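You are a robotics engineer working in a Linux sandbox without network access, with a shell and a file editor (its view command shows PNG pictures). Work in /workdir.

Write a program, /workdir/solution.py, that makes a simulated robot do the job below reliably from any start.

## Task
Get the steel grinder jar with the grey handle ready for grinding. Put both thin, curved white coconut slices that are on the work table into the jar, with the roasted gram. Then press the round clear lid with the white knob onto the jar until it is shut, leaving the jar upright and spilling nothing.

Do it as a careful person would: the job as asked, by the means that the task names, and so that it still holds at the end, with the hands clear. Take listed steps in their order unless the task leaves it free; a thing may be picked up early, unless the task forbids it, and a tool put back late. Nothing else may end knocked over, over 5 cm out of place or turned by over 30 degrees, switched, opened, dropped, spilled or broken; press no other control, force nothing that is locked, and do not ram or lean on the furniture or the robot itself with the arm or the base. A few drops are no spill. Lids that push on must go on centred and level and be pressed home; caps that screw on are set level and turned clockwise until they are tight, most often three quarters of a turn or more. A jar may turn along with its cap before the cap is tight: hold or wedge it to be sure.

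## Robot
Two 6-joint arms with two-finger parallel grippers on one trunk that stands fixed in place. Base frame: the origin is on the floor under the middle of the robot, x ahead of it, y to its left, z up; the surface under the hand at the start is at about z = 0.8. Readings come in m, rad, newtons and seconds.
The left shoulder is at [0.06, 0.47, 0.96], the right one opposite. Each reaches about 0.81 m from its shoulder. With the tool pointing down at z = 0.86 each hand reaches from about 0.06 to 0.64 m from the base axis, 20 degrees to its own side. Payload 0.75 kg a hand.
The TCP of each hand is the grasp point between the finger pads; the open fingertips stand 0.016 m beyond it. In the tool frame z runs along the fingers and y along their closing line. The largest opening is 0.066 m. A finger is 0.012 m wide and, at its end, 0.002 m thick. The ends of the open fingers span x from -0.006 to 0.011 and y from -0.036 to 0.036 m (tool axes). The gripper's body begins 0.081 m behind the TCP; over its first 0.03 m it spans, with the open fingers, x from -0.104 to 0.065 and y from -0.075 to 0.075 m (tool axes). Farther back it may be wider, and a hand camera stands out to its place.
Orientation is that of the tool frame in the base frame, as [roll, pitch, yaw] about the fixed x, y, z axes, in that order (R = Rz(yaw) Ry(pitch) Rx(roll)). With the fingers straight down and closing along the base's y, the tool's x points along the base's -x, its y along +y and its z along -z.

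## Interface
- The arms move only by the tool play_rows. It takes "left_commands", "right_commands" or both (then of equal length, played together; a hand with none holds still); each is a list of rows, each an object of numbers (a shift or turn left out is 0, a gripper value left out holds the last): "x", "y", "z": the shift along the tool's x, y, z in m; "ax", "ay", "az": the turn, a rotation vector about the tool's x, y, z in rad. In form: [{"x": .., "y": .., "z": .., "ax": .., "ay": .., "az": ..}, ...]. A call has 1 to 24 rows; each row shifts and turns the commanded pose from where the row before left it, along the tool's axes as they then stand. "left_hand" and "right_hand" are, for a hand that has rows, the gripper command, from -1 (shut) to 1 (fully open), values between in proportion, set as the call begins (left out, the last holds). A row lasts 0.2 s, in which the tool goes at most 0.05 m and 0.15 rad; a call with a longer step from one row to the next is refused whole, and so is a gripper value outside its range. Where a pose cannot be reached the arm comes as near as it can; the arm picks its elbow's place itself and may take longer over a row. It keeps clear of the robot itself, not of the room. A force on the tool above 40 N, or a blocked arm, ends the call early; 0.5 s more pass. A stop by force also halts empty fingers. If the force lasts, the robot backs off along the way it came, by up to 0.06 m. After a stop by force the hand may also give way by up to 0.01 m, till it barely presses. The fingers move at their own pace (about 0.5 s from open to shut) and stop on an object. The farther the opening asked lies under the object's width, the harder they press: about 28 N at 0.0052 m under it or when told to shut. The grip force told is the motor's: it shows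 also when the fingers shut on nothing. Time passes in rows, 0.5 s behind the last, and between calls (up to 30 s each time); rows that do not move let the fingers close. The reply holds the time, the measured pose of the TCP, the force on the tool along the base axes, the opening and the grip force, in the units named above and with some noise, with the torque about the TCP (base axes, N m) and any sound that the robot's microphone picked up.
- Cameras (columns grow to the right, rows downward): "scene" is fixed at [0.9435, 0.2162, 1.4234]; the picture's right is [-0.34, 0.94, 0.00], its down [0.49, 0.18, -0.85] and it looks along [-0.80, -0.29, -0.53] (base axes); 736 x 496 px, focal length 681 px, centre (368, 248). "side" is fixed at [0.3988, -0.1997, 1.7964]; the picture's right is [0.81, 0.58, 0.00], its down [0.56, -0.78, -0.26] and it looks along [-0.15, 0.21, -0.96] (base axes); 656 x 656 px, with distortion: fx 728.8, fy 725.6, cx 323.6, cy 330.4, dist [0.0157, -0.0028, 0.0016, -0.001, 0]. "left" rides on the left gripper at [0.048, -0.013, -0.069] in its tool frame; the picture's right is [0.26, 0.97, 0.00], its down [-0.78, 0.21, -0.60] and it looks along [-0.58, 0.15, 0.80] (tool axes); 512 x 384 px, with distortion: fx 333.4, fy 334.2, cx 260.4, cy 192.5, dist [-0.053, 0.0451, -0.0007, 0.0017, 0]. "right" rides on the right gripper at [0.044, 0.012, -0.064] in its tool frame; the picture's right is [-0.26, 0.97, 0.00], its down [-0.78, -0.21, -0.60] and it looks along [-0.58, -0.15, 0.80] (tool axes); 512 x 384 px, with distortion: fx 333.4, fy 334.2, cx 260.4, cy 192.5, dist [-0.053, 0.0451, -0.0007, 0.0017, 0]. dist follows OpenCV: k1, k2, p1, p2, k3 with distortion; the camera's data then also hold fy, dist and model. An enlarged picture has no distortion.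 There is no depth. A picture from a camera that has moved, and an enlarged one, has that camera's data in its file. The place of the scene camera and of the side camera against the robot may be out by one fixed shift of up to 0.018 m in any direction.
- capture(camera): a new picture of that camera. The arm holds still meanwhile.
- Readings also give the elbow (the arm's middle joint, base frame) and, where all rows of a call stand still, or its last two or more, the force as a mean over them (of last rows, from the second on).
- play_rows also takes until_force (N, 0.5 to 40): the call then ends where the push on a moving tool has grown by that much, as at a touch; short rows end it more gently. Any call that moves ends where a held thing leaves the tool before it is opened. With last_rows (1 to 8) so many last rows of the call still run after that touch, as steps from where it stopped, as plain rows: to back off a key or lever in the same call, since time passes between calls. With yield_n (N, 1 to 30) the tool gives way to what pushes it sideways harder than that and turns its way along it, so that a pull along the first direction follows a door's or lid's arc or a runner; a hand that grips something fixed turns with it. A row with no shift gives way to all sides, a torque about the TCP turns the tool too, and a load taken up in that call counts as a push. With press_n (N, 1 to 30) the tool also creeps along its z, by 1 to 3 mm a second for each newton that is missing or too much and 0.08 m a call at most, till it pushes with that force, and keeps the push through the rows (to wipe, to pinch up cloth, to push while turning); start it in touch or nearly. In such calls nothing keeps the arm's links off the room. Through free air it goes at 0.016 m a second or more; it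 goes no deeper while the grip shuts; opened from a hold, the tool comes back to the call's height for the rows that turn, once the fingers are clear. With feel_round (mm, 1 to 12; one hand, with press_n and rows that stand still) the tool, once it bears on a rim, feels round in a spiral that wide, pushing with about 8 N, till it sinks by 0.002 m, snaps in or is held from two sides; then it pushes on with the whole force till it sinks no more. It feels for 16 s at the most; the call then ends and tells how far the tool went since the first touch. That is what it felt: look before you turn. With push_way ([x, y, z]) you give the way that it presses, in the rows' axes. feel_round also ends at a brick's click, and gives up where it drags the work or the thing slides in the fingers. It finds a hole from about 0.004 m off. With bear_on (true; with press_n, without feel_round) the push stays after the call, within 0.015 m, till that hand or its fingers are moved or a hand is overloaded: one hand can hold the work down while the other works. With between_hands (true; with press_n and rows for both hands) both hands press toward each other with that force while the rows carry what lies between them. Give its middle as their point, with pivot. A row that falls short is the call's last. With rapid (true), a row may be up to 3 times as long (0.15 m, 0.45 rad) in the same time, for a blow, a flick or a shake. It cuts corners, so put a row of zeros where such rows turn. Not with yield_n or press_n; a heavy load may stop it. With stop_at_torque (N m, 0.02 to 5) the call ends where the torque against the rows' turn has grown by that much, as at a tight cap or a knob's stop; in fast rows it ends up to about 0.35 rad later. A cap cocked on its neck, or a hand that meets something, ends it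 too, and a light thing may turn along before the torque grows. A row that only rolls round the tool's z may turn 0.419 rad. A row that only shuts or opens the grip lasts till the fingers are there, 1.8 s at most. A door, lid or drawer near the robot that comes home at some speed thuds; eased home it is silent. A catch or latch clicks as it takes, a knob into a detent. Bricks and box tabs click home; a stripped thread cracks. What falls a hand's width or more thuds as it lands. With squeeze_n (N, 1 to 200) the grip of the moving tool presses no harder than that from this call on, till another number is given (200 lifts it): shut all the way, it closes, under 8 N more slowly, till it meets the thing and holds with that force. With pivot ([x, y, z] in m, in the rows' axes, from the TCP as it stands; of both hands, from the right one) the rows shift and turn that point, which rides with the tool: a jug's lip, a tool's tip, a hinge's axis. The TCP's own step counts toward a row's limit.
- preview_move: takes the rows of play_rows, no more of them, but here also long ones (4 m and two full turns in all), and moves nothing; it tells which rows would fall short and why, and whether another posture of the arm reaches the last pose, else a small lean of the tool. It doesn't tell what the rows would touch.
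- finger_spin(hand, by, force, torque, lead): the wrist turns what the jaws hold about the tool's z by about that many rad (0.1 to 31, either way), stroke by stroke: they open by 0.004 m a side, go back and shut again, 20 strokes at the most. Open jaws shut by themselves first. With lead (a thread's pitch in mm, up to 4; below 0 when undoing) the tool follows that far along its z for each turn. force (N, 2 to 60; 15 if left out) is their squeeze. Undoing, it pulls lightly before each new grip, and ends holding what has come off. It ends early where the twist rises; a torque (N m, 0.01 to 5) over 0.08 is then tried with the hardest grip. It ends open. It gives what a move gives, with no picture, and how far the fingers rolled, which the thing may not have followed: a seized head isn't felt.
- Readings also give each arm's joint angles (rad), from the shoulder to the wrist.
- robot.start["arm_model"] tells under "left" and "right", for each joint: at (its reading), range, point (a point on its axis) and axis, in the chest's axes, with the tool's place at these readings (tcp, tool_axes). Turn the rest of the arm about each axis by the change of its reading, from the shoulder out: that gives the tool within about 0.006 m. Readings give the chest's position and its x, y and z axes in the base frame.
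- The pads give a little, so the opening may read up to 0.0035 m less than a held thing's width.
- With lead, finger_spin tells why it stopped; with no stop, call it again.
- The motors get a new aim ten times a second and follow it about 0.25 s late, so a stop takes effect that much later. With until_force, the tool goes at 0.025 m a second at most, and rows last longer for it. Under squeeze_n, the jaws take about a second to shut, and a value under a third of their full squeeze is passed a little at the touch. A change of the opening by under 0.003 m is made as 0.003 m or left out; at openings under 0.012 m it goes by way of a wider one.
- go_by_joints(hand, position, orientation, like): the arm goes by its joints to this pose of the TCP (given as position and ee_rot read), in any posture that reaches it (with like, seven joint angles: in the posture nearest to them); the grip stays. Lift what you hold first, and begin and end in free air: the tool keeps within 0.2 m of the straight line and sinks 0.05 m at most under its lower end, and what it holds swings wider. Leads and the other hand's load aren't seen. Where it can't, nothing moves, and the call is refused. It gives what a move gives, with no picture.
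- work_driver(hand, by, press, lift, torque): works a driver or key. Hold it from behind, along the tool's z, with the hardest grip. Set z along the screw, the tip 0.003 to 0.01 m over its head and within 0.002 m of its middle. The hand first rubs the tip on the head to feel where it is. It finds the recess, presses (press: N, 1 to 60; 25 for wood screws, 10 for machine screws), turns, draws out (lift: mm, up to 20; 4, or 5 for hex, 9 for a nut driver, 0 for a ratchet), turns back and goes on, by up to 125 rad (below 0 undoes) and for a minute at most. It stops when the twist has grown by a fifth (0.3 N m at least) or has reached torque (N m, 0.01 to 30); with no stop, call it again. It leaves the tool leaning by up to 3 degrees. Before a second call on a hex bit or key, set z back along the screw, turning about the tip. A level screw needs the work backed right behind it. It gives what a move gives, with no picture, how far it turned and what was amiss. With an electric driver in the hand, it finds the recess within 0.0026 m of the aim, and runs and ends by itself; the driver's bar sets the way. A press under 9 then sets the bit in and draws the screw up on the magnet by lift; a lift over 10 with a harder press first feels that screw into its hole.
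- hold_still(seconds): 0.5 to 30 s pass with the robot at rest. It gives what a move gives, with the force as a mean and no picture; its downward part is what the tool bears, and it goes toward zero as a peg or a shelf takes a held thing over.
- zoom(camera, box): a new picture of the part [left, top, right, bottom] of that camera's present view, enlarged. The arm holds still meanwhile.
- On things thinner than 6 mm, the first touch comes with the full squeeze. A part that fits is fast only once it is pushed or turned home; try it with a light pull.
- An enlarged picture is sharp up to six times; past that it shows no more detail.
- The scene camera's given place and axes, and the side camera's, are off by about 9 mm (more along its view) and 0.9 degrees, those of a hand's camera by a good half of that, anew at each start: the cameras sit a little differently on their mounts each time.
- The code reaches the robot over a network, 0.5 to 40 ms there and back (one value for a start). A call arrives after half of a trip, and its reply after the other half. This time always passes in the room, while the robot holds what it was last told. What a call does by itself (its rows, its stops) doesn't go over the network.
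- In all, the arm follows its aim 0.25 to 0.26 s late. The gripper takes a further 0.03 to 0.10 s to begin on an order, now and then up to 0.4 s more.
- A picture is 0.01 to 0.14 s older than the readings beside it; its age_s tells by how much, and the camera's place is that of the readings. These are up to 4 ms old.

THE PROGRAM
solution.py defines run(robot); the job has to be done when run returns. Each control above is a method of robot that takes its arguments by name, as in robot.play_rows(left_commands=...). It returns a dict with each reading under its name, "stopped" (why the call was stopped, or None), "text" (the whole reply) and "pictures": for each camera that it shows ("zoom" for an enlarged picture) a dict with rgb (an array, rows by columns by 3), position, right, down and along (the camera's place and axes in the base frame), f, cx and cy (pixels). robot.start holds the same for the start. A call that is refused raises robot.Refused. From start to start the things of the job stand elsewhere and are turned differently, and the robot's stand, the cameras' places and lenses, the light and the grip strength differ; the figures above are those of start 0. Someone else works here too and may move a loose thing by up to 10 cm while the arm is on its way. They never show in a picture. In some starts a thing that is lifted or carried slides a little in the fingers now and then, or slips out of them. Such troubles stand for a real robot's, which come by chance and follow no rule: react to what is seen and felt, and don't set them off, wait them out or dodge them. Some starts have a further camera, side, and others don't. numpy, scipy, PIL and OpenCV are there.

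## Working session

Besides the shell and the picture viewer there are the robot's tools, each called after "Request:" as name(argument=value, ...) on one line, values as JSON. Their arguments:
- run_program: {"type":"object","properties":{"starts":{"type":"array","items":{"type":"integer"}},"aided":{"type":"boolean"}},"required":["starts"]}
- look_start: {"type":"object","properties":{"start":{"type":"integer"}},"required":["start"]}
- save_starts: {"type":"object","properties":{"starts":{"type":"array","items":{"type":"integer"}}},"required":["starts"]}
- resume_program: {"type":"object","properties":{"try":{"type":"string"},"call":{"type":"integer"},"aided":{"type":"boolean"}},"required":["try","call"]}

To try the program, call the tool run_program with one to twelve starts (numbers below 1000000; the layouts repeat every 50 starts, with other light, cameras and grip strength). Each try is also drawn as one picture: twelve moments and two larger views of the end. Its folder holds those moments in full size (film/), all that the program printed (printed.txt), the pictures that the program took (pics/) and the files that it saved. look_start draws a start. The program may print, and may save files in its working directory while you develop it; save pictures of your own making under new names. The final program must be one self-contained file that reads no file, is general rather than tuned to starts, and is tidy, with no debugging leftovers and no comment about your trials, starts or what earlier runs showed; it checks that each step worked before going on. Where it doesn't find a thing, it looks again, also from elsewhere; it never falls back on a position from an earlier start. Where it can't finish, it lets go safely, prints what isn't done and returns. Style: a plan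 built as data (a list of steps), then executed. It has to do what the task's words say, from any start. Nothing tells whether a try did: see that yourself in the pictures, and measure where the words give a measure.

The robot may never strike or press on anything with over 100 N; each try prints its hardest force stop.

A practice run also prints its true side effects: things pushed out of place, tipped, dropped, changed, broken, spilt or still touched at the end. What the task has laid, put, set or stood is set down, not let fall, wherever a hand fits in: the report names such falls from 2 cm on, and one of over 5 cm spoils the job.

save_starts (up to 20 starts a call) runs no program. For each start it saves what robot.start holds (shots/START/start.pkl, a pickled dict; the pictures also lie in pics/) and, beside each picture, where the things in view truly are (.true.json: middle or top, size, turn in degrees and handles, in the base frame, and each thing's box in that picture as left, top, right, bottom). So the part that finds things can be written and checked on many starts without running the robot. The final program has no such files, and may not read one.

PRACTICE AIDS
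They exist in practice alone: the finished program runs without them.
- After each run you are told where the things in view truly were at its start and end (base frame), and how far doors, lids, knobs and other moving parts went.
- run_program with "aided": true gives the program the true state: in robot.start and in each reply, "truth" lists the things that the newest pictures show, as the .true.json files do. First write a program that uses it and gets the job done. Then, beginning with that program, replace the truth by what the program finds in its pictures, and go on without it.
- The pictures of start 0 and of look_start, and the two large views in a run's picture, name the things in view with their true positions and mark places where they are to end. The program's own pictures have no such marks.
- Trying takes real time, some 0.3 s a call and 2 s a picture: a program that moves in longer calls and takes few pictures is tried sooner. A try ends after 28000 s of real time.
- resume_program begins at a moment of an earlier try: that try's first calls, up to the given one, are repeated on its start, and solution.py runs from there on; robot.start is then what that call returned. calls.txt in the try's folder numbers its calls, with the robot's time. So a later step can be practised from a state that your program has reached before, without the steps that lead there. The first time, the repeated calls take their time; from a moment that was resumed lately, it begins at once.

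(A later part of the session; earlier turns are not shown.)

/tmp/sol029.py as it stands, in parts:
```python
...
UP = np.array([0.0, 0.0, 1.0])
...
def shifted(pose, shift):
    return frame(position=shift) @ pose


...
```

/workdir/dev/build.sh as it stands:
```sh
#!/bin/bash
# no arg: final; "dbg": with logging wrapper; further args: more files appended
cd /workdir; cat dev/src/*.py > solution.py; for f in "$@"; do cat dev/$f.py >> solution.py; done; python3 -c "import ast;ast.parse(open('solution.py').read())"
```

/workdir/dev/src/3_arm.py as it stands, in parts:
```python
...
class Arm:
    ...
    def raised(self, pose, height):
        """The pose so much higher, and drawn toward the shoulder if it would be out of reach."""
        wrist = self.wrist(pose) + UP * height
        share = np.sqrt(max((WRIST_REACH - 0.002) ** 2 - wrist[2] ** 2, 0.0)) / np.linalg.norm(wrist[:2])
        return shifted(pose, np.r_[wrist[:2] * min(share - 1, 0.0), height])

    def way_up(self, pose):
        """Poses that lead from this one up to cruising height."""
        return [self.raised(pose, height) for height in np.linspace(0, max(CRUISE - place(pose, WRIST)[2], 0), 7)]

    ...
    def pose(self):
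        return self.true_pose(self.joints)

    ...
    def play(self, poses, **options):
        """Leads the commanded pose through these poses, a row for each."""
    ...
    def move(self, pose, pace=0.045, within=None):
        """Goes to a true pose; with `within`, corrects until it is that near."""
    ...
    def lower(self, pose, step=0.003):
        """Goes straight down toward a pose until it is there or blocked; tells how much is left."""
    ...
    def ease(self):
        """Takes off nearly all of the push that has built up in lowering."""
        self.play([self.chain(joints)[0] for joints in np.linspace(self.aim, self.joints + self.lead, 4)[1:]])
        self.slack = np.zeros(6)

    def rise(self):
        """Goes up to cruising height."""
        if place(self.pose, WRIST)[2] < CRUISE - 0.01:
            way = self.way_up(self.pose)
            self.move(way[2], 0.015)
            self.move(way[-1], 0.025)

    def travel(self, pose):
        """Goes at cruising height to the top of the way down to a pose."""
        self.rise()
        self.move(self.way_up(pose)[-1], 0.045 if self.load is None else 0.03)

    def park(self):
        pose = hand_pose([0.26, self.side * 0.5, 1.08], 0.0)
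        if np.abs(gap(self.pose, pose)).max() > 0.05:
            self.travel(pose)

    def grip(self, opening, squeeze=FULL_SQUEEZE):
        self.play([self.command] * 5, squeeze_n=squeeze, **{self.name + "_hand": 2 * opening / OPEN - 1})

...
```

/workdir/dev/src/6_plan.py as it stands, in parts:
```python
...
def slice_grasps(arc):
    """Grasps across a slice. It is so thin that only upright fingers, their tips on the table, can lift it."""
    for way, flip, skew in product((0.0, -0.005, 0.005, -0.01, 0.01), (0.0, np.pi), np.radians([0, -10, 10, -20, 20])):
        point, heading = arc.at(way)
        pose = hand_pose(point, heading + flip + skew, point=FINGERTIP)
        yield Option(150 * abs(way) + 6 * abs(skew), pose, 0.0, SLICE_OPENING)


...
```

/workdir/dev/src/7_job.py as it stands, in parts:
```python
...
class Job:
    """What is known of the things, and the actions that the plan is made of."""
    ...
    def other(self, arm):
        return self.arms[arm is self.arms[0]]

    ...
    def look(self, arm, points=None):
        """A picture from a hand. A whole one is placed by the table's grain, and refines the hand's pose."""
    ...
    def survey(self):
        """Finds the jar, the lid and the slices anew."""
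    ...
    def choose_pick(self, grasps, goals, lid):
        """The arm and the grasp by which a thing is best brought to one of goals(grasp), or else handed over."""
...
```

```bash
cd /workdir
cat > dev/e14.py <<'E'

import random, json
def _tr(name):
    return [v for k,v in _ST['last'].items() if k.startswith(name)][0]
_OUT=open('res.jsonl','w')
def _lower(arm,pose,most):
    stalls,free=0,True; step=0.003
    while (left:=arm.pose[2,3]-pose[2,3])>step/4 and stalls<(most if left<0.0028 else 3):
        way=min(left,max(step,left-4*step))
        arm.move(shifted(pose,UP*(left-way)),0.012)
        gone=left-(arm.pose[2,3]-pose[2,3]); stalls=stalls+1 if gone<0.0004 else 0
    return left
def _exp(robot):
    job=Job(robot); rnd=random.Random(int(robot.start['left_position'][0]*1e6)+2)
    job.survey()
    for i,arc in enumerate(job.slices):
        name='coconut slice0.05' if arc.radius>0.027 else 'coconut slice0.04'
        arm,g=job.choose_pick(list(slice_grasps(arc)),lambda g:(),job.lid)
        if arm is None: continue
        job.other(arm).park(); arm.rise(); arm.grip(g.opening); arm.travel(g.pose); way=arm.way_up(g.pose)
        arm.move(way[3],0.02); arm.move(arm.raised(g.pose,0.028),0.02); job.look(arm)
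        t0=_ST['t']; c0=_tr(name)[0]
        while _ST['t']<t0+420:
            L=rnd.choice(['one','ease','fz']); P=shifted(g.pose,np.r_[(_tr(name)[0]-c0)[:2],-0.002])
            try:
                if L=='one': left=_lower(arm,P,1)
                else:
                    left=arm.lower(P); arm.ease()
                    if L=='fz' and arm.force[2]<2.5: arm.play([shifted(arm.command,-UP*min((3.5-arm.force[2])/900,0.008))]*2)
            except Trouble as e: print('lower',str(e)[:80]); arm.move(arm.raised(g.pose,0.012),0.012); continue
            z=P[2,3]+left
            for rep in range(2):
                sq=rnd.choice([5,7,7.9,9]); start=rnd.choice([0.022,0.015]); c=rnd.choice([0,0,0.0055 if name[-1]=='4' else 0.0035])
                R=dict(n=_ST['n'],kind=name[-1],L=L,sq=sq,start=start,c=c,rep=rep,left=left)
                try:
                    arm.grip(start); R['fz']=arm.force[2]; R['w0']=arm.opening; R['z0']=arm.pose[2,3]-z; t=_ST['t']
                    arm.grip(c,sq)
                except Trouble as e: R['err']='force' if 'limit' in str(e) else 'left'
                R.update(w=arm.opening,g=arm.squeeze,z1=arm.pose[2,3]-z,tilt=_tr(name)[1],dt=_ST['t']-t)
                print(json.dumps(R),file=_OUT,flush=True)
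                if 'err' in R: break
            try: arm.grip(0.022)
            except Trouble: pass
            arm.move(arm.raised(g.pose,0.012),0.012)
        arm.rise()
_run=_exp
_KEEP=False
E
dev/build.sh dbg e14
```

```text
(no output)
```

Request:
run_program(starts=[0,3,6,8,9,11,13,18], aided=true)

```text
start 0: the program ran to its end; ended at 998 s after 580 calls; force stops 0; side effects: none; picture: runs/035_start0/film.png
truly, at the start (base frame, m): coconut slice middle [0.488, -0.195, 0.803], turned -31.0 degrees; grinder jar middle [0.295, 0.026, 0.856], turned 11.0 degrees; coconut slice middle [0.281, -0.123, 0.803], turned 107.0 degrees; lid latch middle [0.223, 0.012, 0.904], slid to 0.0 (shut 0.0, open 0.009); jar spindle middle [0.317, 0.03, 0.831], turned to -0.0 degrees (shut 0.0, open 360.0); grinder jar lid middle [0.39, 0.2, 0.823], turned -90.0 degrees
truly, at the end (base frame, m): coconut slice middle [0.481, -0.191, 0.803], turned -39.0 degrees; grinder jar middle [0.295, 0.026, 0.856], turned 11.0 degrees; coconut slice middle [0.272, -0.127, 0.801], turned 67.0 degrees; tablespoon middle [0.621, -0.145, 0.809], turned -101.0 degrees; dough ball middle [0.555, -0.41, 0.816]; measuring cup middle [0.7, -0.32, 0.817], turned -98.0 degrees; small steel plate middle [0.575, -0.45, 0.809], turned -90.0 degrees; jar spindle middle [0.317, 0.03, 0.831], turned to -0.0 degrees (shut 0.0, open 360.0); lid latch middle [0.223, 0.012, 0.904], slid to 0.0 (shut 0.0, open 0.009); grinder jar lid middle [0.39, 0.2, 0.823], turned -90.0 degrees
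truly, parts that move: lid latch slides from 0 (shut) to 9 (open) mm: 0 at the start, 0 to 0 on the way, 0 at the end; jar spindle turns from 0 (shut) to 360 (open) degrees: -0 at the start, -0 to -0 on the way, -0 at the end

start 3: the program ran to its end; ended at 1009 s after 659 calls; force stops 0; side effects: none; picture: runs/035_start3/film.png
truly, at the start (base frame, m): coconut slice middle [0.434, -0.074, 0.803], turned -121.0 degrees; grinder jar middle [0.346, 0.043, 0.856], turned -177.0 degrees; coconut slice middle [0.372, -0.153, 0.803], turned 51.0 degrees; lid latch middle [0.419, 0.046, 0.904], slid to 0.0 (shut 0.0, open 0.009); jar spindle middle [0.323, 0.042, 0.831], turned to -0.0 degrees (shut 0.0, open 360.0); grinder jar lid middle [0.44, 0.2, 0.823], turned -90.0 degrees
truly, at the end (base frame, m): coconut slice middle [0.422, -0.063, 0.803], turned -122.0 degrees; grinder jar middle [0.346, 0.043, 0.856], turned -177.0 degrees; coconut slice middle [0.395, -0.119, 0.803], turned 36.0 degrees; lid latch middle [0.419, 0.046, 0.904], slid to 0.0 (shut 0.0, open 0.009); jar spindle middle [0.323, 0.042, 0.831], turned to -0.0 degrees (shut 0.0, open 360.0); tablespoon middle [0.671, -0.145, 0.809], turned -101.0 degrees; grinder jar lid middle [0.44, 0.2, 0.823], turned -90.0 degrees; steel bowl middle [0.615, 0.55, 0.828], turned -90.0 degrees
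truly, parts that move: lid latch slides from 0 (shut) to 9 (open) mm: 0 at the start, 0 to 0 on the way, 0 at the end; jar spindle turns from 0 (shut) to 360 (open) degrees: -0 at the start, -0 to -0 on the way, -0 at the end

start 6: the program crashed; ended at 558 s after 298 calls; force stops 1, the hardest at 40 N; side effects: coconut is still touched; picture: runs/035_start6/film.png
truly, at the start (base frame, m): coconut slice middle [0.444, -0.089, 0.803], turned -71.0 degrees; grinder jar middle [0.383, 0.05, 0.856], turned 180.0 degrees; coconut slice middle [0.284, -0.122, 0.803], turned -26.0 degrees; lid latch middle [0.456, 0.049, 0.904], slid to 0.0 (shut 0.0, open 0.009); jar spindle middle [0.36, 0.05, 0.831], turned to -0.0 degrees (shut 0.0, open 360.0); grinder jar lid middle [0.44, 0.2, 0.823], turned -90.0 degrees
truly, at the end (base frame, m): coconut slice middle [0.309, -0.207, 0.802], turned 32.0 degrees; grinder jar middle [0.383, 0.05, 0.856], turned 180.0 degrees; coconut slice middle [0.284, -0.122, 0.803], turned -26.0 degrees; jar spindle middle [0.36, 0.05, 0.831], turned to -0.0 degrees (shut 0.0, open 360.0); lid latch middle [0.456, 0.049, 0.904], slid to 0.0 (shut 0.0, open 0.009); tablespoon middle [0.671, -0.145, 0.809], turned -101.0 degrees; small steel plate middle [0.625, -0.45, 0.809], turned -90.0 degrees; grinder jar lid middle [0.44, 0.2, 0.823], turned -90.0 degrees; steel bowl middle [0.615, 0.55, 0.828], turned -90.0 degrees
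truly, parts that move: lid latch slides from 0 (shut) to 9 (open) mm: 0 at the start, 0 to 0 on the way, 0 at the end; jar spindle turns from 0 (shut) to 360 (open) degrees: -0 at the start, -0 to -0 on the way, -0 at the end
Traceback (most recent call last):
  File "solution.py", line 1517, in run
    try: _run(robot)
         ~~~~^^^^^^^
  File "solution.py", line 1565, in _exp
    arm.move(arm.raised(g.pose,0.012),0.012)
    ~~~~~~~~^^^^^^^^^^^^^^^^^^^^^^^^^^^^^^^^
  File "solution.py", line 352, in move
    self.drive(joints, pace)
    ~~~~~~~~~~^^^^^^^^^^^^^^
  File "solution.py", line 341, in drive
    self.play(poses + [end])
    ~~~~~~~~~^^^^^^^^^^^^^^^
  File "solution.py", line 320, in play
    raise Trouble(f"the {self.name} arm was {reply['stopped']}")
<run_path>.Trouble: the right arm was stopped in row 6 (right hand): the force on the tool passed its limit at 40 N (the readings are from after the stop); the commanded pose is now the measured one

start 8: the program ran to its end; ended at 995 s after 626 calls; force stops 1, the hardest at 40 N; side effects: coconut broken; picture: runs/035_start8/film.png
truly, at the start (base frame, m): coconut slice middle [0.425, -0.105, 0.803], turned -178.0 degrees; grinder jar middle [0.35, -0.005, 0.856], turned -175.0 degrees; coconut slice middle [0.513, -0.165, 0.803], turned 75.0 degrees; lid latch middle [0.423, 0.0, 0.904], slid to 0.0 (shut 0.0, open 0.009); jar spindle middle [0.327, -0.007, 0.831], turned to -0.0 degrees (shut 0.0, open 360.0); grinder jar lid middle [0.44, 0.15, 0.823], turned -90.0 degrees
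truly, at the end (base frame, m): coconut slice middle [0.423, -0.11, 0.803], turned -176.0 degrees; grinder jar middle [0.35, -0.005, 0.856], turned -175.0 degrees; coconut slice middle [0.511, -0.141, 0.803], turned 63.0 degrees; lid latch middle [0.423, 0.0, 0.904], slid to 0.0 (shut 0.0, open 0.009); tablespoon middle [0.671, -0.195, 0.809], turned -101.0 degrees; jar spindle middle [0.327, -0.007, 0.831], turned to -0.0 degrees (shut 0.0, open 360.0); dough ball middle [0.605, -0.46, 0.816]; measuring cup middle [0.75, -0.37, 0.817], turned -98.0 degrees; grinder jar lid middle [0.44, 0.15, 0.823], turned -90.0 degrees; small steel plate middle [0.625, -0.5, 0.809], turned -90.0 degrees; dough ball middle [0.664, -0.501, 0.817]; dough ball middle [0.599, -0.537, 0.816]; steel bowl middle [0.615, 0.5, 0.828], turned -90.0 degrees
truly, parts that move: lid latch slides from 0 (shut) to 9 (open) mm: 0 at the start, 0 to 0 on the way, 0 at the end; jar spindle turns from 0 (shut) to 360 (open) degrees: -0 at the start, -0 to -0 on the way, -0 at the end; pulse button slides from 0 (shut) to 4 (open) mm: -0 at the start, -0 to -0 on the way, -0 at the end; speed dial turns from 0 (shut) to 135 (open) degrees: 0 at the start, 0 to 0 on the way, 0 at the end

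start 9: the program ran to its end; ended at 1001 s after 616 calls; force stops 1, the hardest at 40 N; side effects: coconut broken; picture: runs/035_start9/film.png
truly, at the start (base frame, m): coconut slice middle [0.488, -0.102, 0.803], turned 47.0 degrees; grinder jar middle [0.401, 0.091, 0.856], turned 177.0 degrees; coconut slice middle [0.378, -0.19, 0.803], turned 178.0 degrees; lid latch middle [0.474, 0.086, 0.904], slid to 0.0 (shut 0.0, open 0.009); jar spindle middle [0.378, 0.092, 0.831], turned to -0.0 degrees (shut 0.0, open 360.0); grinder jar lid middle [0.44, 0.25, 0.823], turned -90.0 degrees
truly, at the end (base frame, m): coconut slice middle [0.505, -0.127, 0.803], turned 45.0 degrees; grinder jar middle [0.401, 0.091, 0.856], turned 177.0 degrees; coconut slice middle [0.374, -0.184, 0.802], turned 161.0 degrees; lid latch middle [0.474, 0.086, 0.904], slid to 0.0 (shut 0.0, open 0.009); tablespoon middle [0.671, -0.095, 0.809], turned -101.0 degrees; jar spindle middle [0.378, 0.092, 0.831], turned to -0.0 degrees (shut 0.0, open 360.0); small steel plate middle [0.625, -0.4, 0.809], turned -90.0 degrees; grinder jar lid middle [0.44, 0.25, 0.823], turned -90.0 degrees
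truly, parts that move: lid latch slides from 0 (shut) to 9 (open) mm: 0 at the start, 0 to 0 on the way, 0 at the end; jar spindle turns from 0 (shut) to 360 (open) degrees: -0 at the start, -0 to -0 on the way, -0 at the end

start 11: the program ran to its end; ended at 1011 s after 623 calls; force stops 0; side effects: coconut broken; picture: runs/035_start11/film.png
truly, at the start (base frame, m): coconut slice middle [0.378, -0.192, 0.803], turned 108.0 degrees; grinder jar middle [0.305, 0.043, 0.856], turned -177.0 degrees; coconut slice middle [0.351, -0.085, 0.803], turned 98.0 degrees; lid latch middle [0.378, 0.046, 0.904], slid to 0.0 (shut 0.0, open 0.009); jar spindle middle [0.282, 0.042, 0.831], turned to -0.0 degrees (shut 0.0, open 360.0); grinder jar lid middle [0.39, 0.2, 0.823], turned -90.0 degrees
truly, at the end (base frame, m): coconut slice middle [0.392, -0.193, 0.803], turned 106.0 degrees; grinder jar middle [0.305, 0.043, 0.856], turned -177.0 degrees; coconut slice middle [0.355, -0.083, 0.802], turned 98.0 degrees; lid latch middle [0.378, 0.046, 0.904], slid to 0.0 (shut 0.0, open 0.009); tablespoon middle [0.621, -0.145, 0.809], turned -101.0 degrees; jar spindle middle [0.282, 0.042, 0.831], turned to -0.0 degrees (shut 0.0, open 360.0); small steel plate middle [0.575, -0.45, 0.809], turned -90.0 degrees; dough ball middle [0.549, -0.486, 0.816]; steel bowl middle [0.565, 0.55, 0.828], turned -90.0 degrees; grinder jar lid middle [0.39, 0.2, 0.823], turned -90.0 degrees
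truly, parts that move: lid latch slides from 0 (shut) to 9 (open) mm: 0 at the start, 0 to 0 on the way, 0 at the end; jar spindle turns from 0 (shut) to 360 (open) degrees: -0 at the start, -0 to -0 on the way, -0 at the end

start 13: the program ran to its end; ended at 1006 s after 646 calls; force stops 1, the hardest at 40 N; side effects: coconut broken; picture: runs/035_start13/film.png
truly, at the start (base frame, m): coconut slice middle [0.399, -0.2, 0.803], turned -19.0 degrees; grinder jar middle [0.345, 0.03, 0.856], turned 176.0 degrees; coconut slice middle [0.458, -0.082, 0.803], turned 77.0 degrees; lid latch middle [0.418, 0.025, 0.904], slid to 0.0 (shut 0.0, open 0.009); jar spindle middle [0.322, 0.032, 0.831], turned to -0.0 degrees (shut 0.0, open 360.0); grinder jar lid middle [0.39, 0.2, 0.823], turned -90.0 degrees; tablespoon middle [0.621, -0.145, 0.809], turned -101.0 degrees; dough ball middle [0.555, -0.41, 0.816]
truly, at the end (base frame, m): coconut slice middle [0.395, -0.202, 0.803], turned -25.0 degrees; grinder jar middle [0.345, 0.03, 0.856], turned 176.0 degrees; coconut slice middle [0.46, -0.072, 0.802], turned 62.0 degrees; lid latch middle [0.418, 0.025, 0.904], slid to 0.0 (shut 0.0, open 0.009); jar spindle middle [0.322, 0.032, 0.831], turned to -0.0 degrees (shut 0.0, open 360.0); tablespoon middle [0.621, -0.145, 0.809], turned -101.0 degrees; grinder jar lid middle [0.39, 0.2, 0.823], turned -90.0 degrees; steel bowl middle [0.565, 0.55, 0.828], turned -90.0 degrees; kitchen scale tare button middle [0.517, 0.706, 0.819], slid to -0.0 (shut 0.0, open 0.002); small steel plate middle [0.575, -0.45, 0.809], turned -90.0 degrees
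truly, parts that move: lid latch slides from 0 (shut) to 9 (open) mm: 0 at the start, 0 to 0 on the way, 0 at the end; jar spindle turns from 0 (shut) to 360 (open) degrees: -0 at the start, -0 to -0 on the way, -0 at the end; kitchen scale tare button slides from 0 (shut) to 2 (open) mm: -0 at the start, -0 to -0 on the way, -0 at the end

start 18: the program ran to its end; ended at 1002 s after 592 calls; force stops 0; side effects: coconut broken; picture: runs/035_start18/film.png
truly, at the start (base frame, m): coconut slice middle [0.344, -0.224, 0.803], turned -73.0 degrees; grinder jar middle [0.349, 0.05, 0.856], turned 178.0 degrees; coconut slice middle [0.345, -0.146, 0.803], turned 42.0 degrees; lid latch middle [0.422, 0.046, 0.904], slid to 0.0 (shut 0.0, open 0.009); jar spindle middle [0.326, 0.051, 0.831], turned to -0.0 degrees (shut 0.0, open 360.0); grinder jar lid middle [0.39, 0.2, 0.823], turned -90.0 degrees
truly, at the end (base frame, m): coconut slice middle [0.324, -0.223, 0.803], turned -75.0 degrees; grinder jar middle [0.349, 0.05, 0.856], turned 178.0 degrees; coconut slice middle [0.348, -0.152, 0.802], turned 63.0 degrees; lid latch middle [0.422, 0.046, 0.904], slid to 0.0 (shut 0.0, open 0.009); jar spindle middle [0.326, 0.051, 0.831], turned to -0.0 degrees (shut 0.0, open 360.0); dough ball middle [0.555, -0.41, 0.816]; tablespoon middle [0.621, -0.145, 0.809], turned -101.0 degrees; small steel plate middle [0.575, -0.45, 0.809], turned -90.0 degrees; dough ball middle [0.549, -0.486, 0.816]; dough ball middle [0.614, -0.451, 0.817]; steel bowl middle [0.565, 0.55, 0.828], turned -90.0 degrees; measuring cup middle [0.7, -0.32, 0.817], turned -98.0 degrees; kitchen scale tare button middle [0.517, 0.705, 0.819], slid to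 -0.0 (shut 0.0, open 0.002); grinder jar lid middle [0.39, 0.2, 0.823], turned -90.0 degrees
truly, parts that move: lid latch slides from 0 (shut) to 9 (open) mm: 0 at the start, 0 to 0 on the way, 0 at the end; jar spindle turns from 0 (shut) to 360 (open) degrees: -0 at the start, -0 to -0 on the way, -0 at the end; pulse button slides from 0 (shut) to 4 (open) mm: -0 at the start, -0 to -0 on the way, -0 at the end; speed dial turns from 0 (shut) to 135 (open) degrees: 0 at the start, 0 to 0 on the way, 0 at the end; kitchen scale tare button slides from 0 (shut) to 2 (open) mm: -0 at the start, -0 to -0 on the way, -0 at the end
```

```bash
cd /workdir && cat > /tmp/r3.py <<'E'
import json,glob,sys,collections,numpy as np
A=[dict(json.loads(l),s=f.split('/')[1].split('start')[1]) for f in sorted(glob.glob('runs/%s_start*/res.jsonl'%sys.argv[1])) for l in open(f)]
def show(key):
    C=collections.defaultdict(list)
    for R in A: C[key(R)].append(R)
    for k in sorted(C):
        v=C[k]; ok=[R for R in v if 0.004<R['w']<0.0115]; g=np.array([R['g'] for R in ok]+[np.nan]*(not ok))
        print(k,'n',len(v),'miss',sum(R['w']<=0.004 for R in v),'stall',sum(R['w']>=0.0115 for R in v),'err',sum('err' in R for R in v),'g',np.percentile(g,[0,10,50,90,100]).round(0),'>9: %.2f >17: %.2f'%((g>9).mean(),(g>17).mean()),'z1 90%% %.1f'%np.percentile([R['z1']*1e3 for R in v],90))
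    print()
show(lambda R:(R['sq'],R['c']>0,R['start']))
show(lambda R:(R['L'],R['rep']))
show(lambda R:(R['kind'],R['c']>0))
show(lambda R:int(np.clip(R.get('fz',0)//3,-2,5)*3))
for s in sorted({R['s'] for R in A}): print(s,[(R['kind'],R['g'],round(R['w']*1e3,1)) for R in sorted([R for R in A if R['s']==s],key=lambda R:-R['g'])[:4]])
E
python3 /tmp/r3.py 035
```

```text
(5, False, 0.015) n 54 miss 2 stall 7 err 0 g [ 3.  4.  7. 17. 29.] >9: 0.38 >17: 0.09 z1 90% 1.6
(5, False, 0.022) n 62 miss 7 stall 12 err 3 g [ 4.  6.  8. 17. 27.] >9: 0.42 >17: 0.09 z1 90% 1.4
(5, True, 0.015) n 20 miss 0 stall 5 err 1 g [ 0.  0.  7. 17. 23.] >9: 0.33 >17: 0.07 z1 90% 4.4
(5, True, 0.022) n 24 miss 0 stall 4 err 2 g [ 0.  0. 11. 16. 33.] >9: 0.60 >17: 0.10 z1 90% 2.7
(7, False, 0.015) n 54 miss 7 stall 6 err 0 g [ 5.  6. 12. 19. 25.] >9: 0.66 >17: 0.12 z1 90% 1.7
(7, False, 0.022) n 55 miss 11 stall 4 err 1 g [ 4.  5.  8. 12. 32.] >9: 0.25 >17: 0.05 z1 90% 3.6
(7, True, 0.015) n 27 miss 3 stall 1 err 1 g [ 0.  5. 10. 16. 20.] >9: 0.57 >17: 0.04 z1 90% 1.0
(7, True, 0.022) n 23 miss 0 stall 1 err 3 g [ 0.  1.  8. 17. 33.] >9: 0.36 >17: 0.14 z1 90% 1.2
(7.9, False, 0.015) n 61 miss 11 stall 0 err 0 g [ 4.  7. 13. 17. 23.] >9: 0.68 >17: 0.10 z1 90% 2.8
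(7.9, False, 0.022) n 42 miss 4 stall 3 err 2 g [ 5.  6.  9. 14. 19.] >9: 0.37 >17: 0.03 z1 90% 1.7
(7.9, True, 0.015) n 19 miss 0 stall 1 err 1 g [ 0.  6. 13. 18. 19.] >9: 0.61 >17: 0.22 z1 90% 1.6
(7.9, True, 0.022) n 25 miss 1 stall 1 err 1 g [ 0.  5.  9. 16. 21.] >9: 0.52 >17: 0.09 z1 90% 3.3
(9, False, 0.015) n 55 miss 8 stall 1 err 1 g [ 0.  9. 13. 19. 24.] >9: 0.85 >17: 0.17 z1 90% 3.7
(9, False, 0.022) n 48 miss 5 stall 1 err 1 g [ 6.  8. 11. 18. 24.] >9: 0.71 >17: 0.14 z1 90% 1.8
(9, True, 0.015) n 33 miss 2 stall 0 err 2 g [ 0.  6. 13. 23. 33.] >9: 0.77 >17: 0.26 z1 90% 1.8
(9, True, 0.022) n 25 miss 2 stall 2 err 1 g [ 0.  8. 10. 16. 22.] >9: 0.71 >17: 0.10 z1 90% 2.6

('ease', 0) n 100 miss 13 stall 0 err 7 g [ 0.  5. 10. 18. 29.] >9: 0.53 >17: 0.10 z1 90% 3.8
('ease', 1) n 93 miss 22 stall 0 err 7 g [ 0.  0.  9. 17. 33.] >9: 0.49 >17: 0.08 z1 90% 4.1
('fz', 0) n 109 miss 5 stall 5 err 4 g [ 0.  6. 11. 17. 33.] >9: 0.63 >17: 0.09 z1 90% 1.1
('fz', 1) n 105 miss 12 stall 0 err 1 g [ 0.  6. 11. 19. 24.] >9: 0.58 >17: 0.14 z1 90% 1.6
('one', 0) n 110 miss 4 stall 31 err 0 g [ 2.  6.  9. 18. 29.] >9: 0.52 >17: 0.15 z1 90% 0.2
('one', 1) n 110 miss 7 stall 13 err 1 g [ 0.  4. 10. 17. 32.] >9: 0.58 >17: 0.11 z1 90% 0.7

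('4', False) n 203 miss 23 stall 10 err 4 g [ 0.  5. 12. 19. 27.] >9: 0.63 >17: 0.12 z1 90% 2.2
('4', True) n 91 miss 0 stall 5 err 11 g [ 0.  0. 10. 20. 33.] >9: 0.57 >17: 0.15 z1 90% 1.7
('5', False) n 228 miss 32 stall 24 err 4 g [ 3.  6.  9. 16. 32.] >9: 0.47 >17: 0.08 z1 90% 2.7
('5', True) n 105 miss 8 stall 10 err 1 g [ 0.  5. 10. 18. 24.] >9: 0.59 >17: 0.11 z1 90% 3.2

-6 n 85 miss 21 stall 0 err 9 g [ 0.  0.  9. 21. 29.] >9: 0.52 >17: 0.19 z1 90% 4.0
-3 n 136 miss 16 stall 0 err 4 g [ 0.  4.  9. 15. 23.] >9: 0.47 >17: 0.04 z1 90% 3.9
0 n 178 miss 18 stall 0 err 5 g [ 0.  6. 11. 17. 33.] >9: 0.61 >17: 0.11 z1 90% 1.5
3 n 92 miss 2 stall 0 err 1 g [ 0.  6. 11. 18. 33.] >9: 0.63 >17: 0.12 z1 90% 0.4
6 n 56 miss 1 stall 9 err 1 g [ 4.  6.  9. 18. 33.] >9: 0.54 >17: 0.15 z1 90% 0.2
9 n 43 miss 0 stall 14 err 0 g [ 5.  5. 10. 19. 23.] >9: 0.55 >17: 0.14 z1 90% 0.2
12 n 19 miss 0 stall 14 err 0 g [ 2.  4.  8. 23. 24.] >9: 0.40 >17: 0.40 z1 90% 0.1
15 n 18 miss 5 stall 12 err 0 g [5. 5. 5. 5. 5.] >9: 0.00 >17: 0.00 z1 90% 0.2

0 [('4', 22.6, 0.0), ('4', 22.0, 0.0), ('4', 21.9, 0.0), ('5', 21.8, 0.0)]
11 [('4', 33.4, 5.4), ('4', 33.1, 5.1), ('4', 32.8, 5.1), ('4', 32.6, 5.1)]
13 [('5', 19.6, 0.0), ('4', 19.2, 7.0), ('5', 18.1, 6.1), ('4', 18.1, 7.0)]
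18 [('4', 27.4, 7.0), ('5', 24.2, 6.7), ('5', 24.1, 6.1), ('4', 23.9, 6.7)]
3 [('5', 19.2, 6.4), ('5', 19.2, 6.4), ('5', 17.7, 0.0), ('5', 17.0, 6.4)]
6 [('5', 28.8, 6.5), ('5', 26.2, 0.0), ('5', 26.1, 0.0), ('5', 25.6, 0.0)]
8 [('4', 22.2, 0.0), ('4', 21.7, 0.0), ('4', 19.2, 6.3), ('5', 18.1, 6.6)]
9 [('5', 25.9, 0.0), ('5', 25.8, 0.0), ('4', 25.4, 6.1), ('4', 24.8, 0.0)]
```

```bash
cd /workdir && wc -l dev/src/*.py && cat dev/build.sh
```

```text
  109 dev/src/1_head.py
   79 dev/src/2_view.py
  226 dev/src/3_arm.py
  159 dev/src/4_calib.py
  251 dev/src/5_detect.py
  125 dev/src/6_plan.py
  496 dev/src/7_job.py
 1445 total
#!/bin/bash
# no arg: final; "dbg": with logging wrapper; further args: more files appended
cd /workdir; cat dev/src/*.py > solution.py; for f in "$@"; do cat dev/$f.py >> solution.py; done; python3 -c "import ast;ast.parse(open('solution.py').read())"
```

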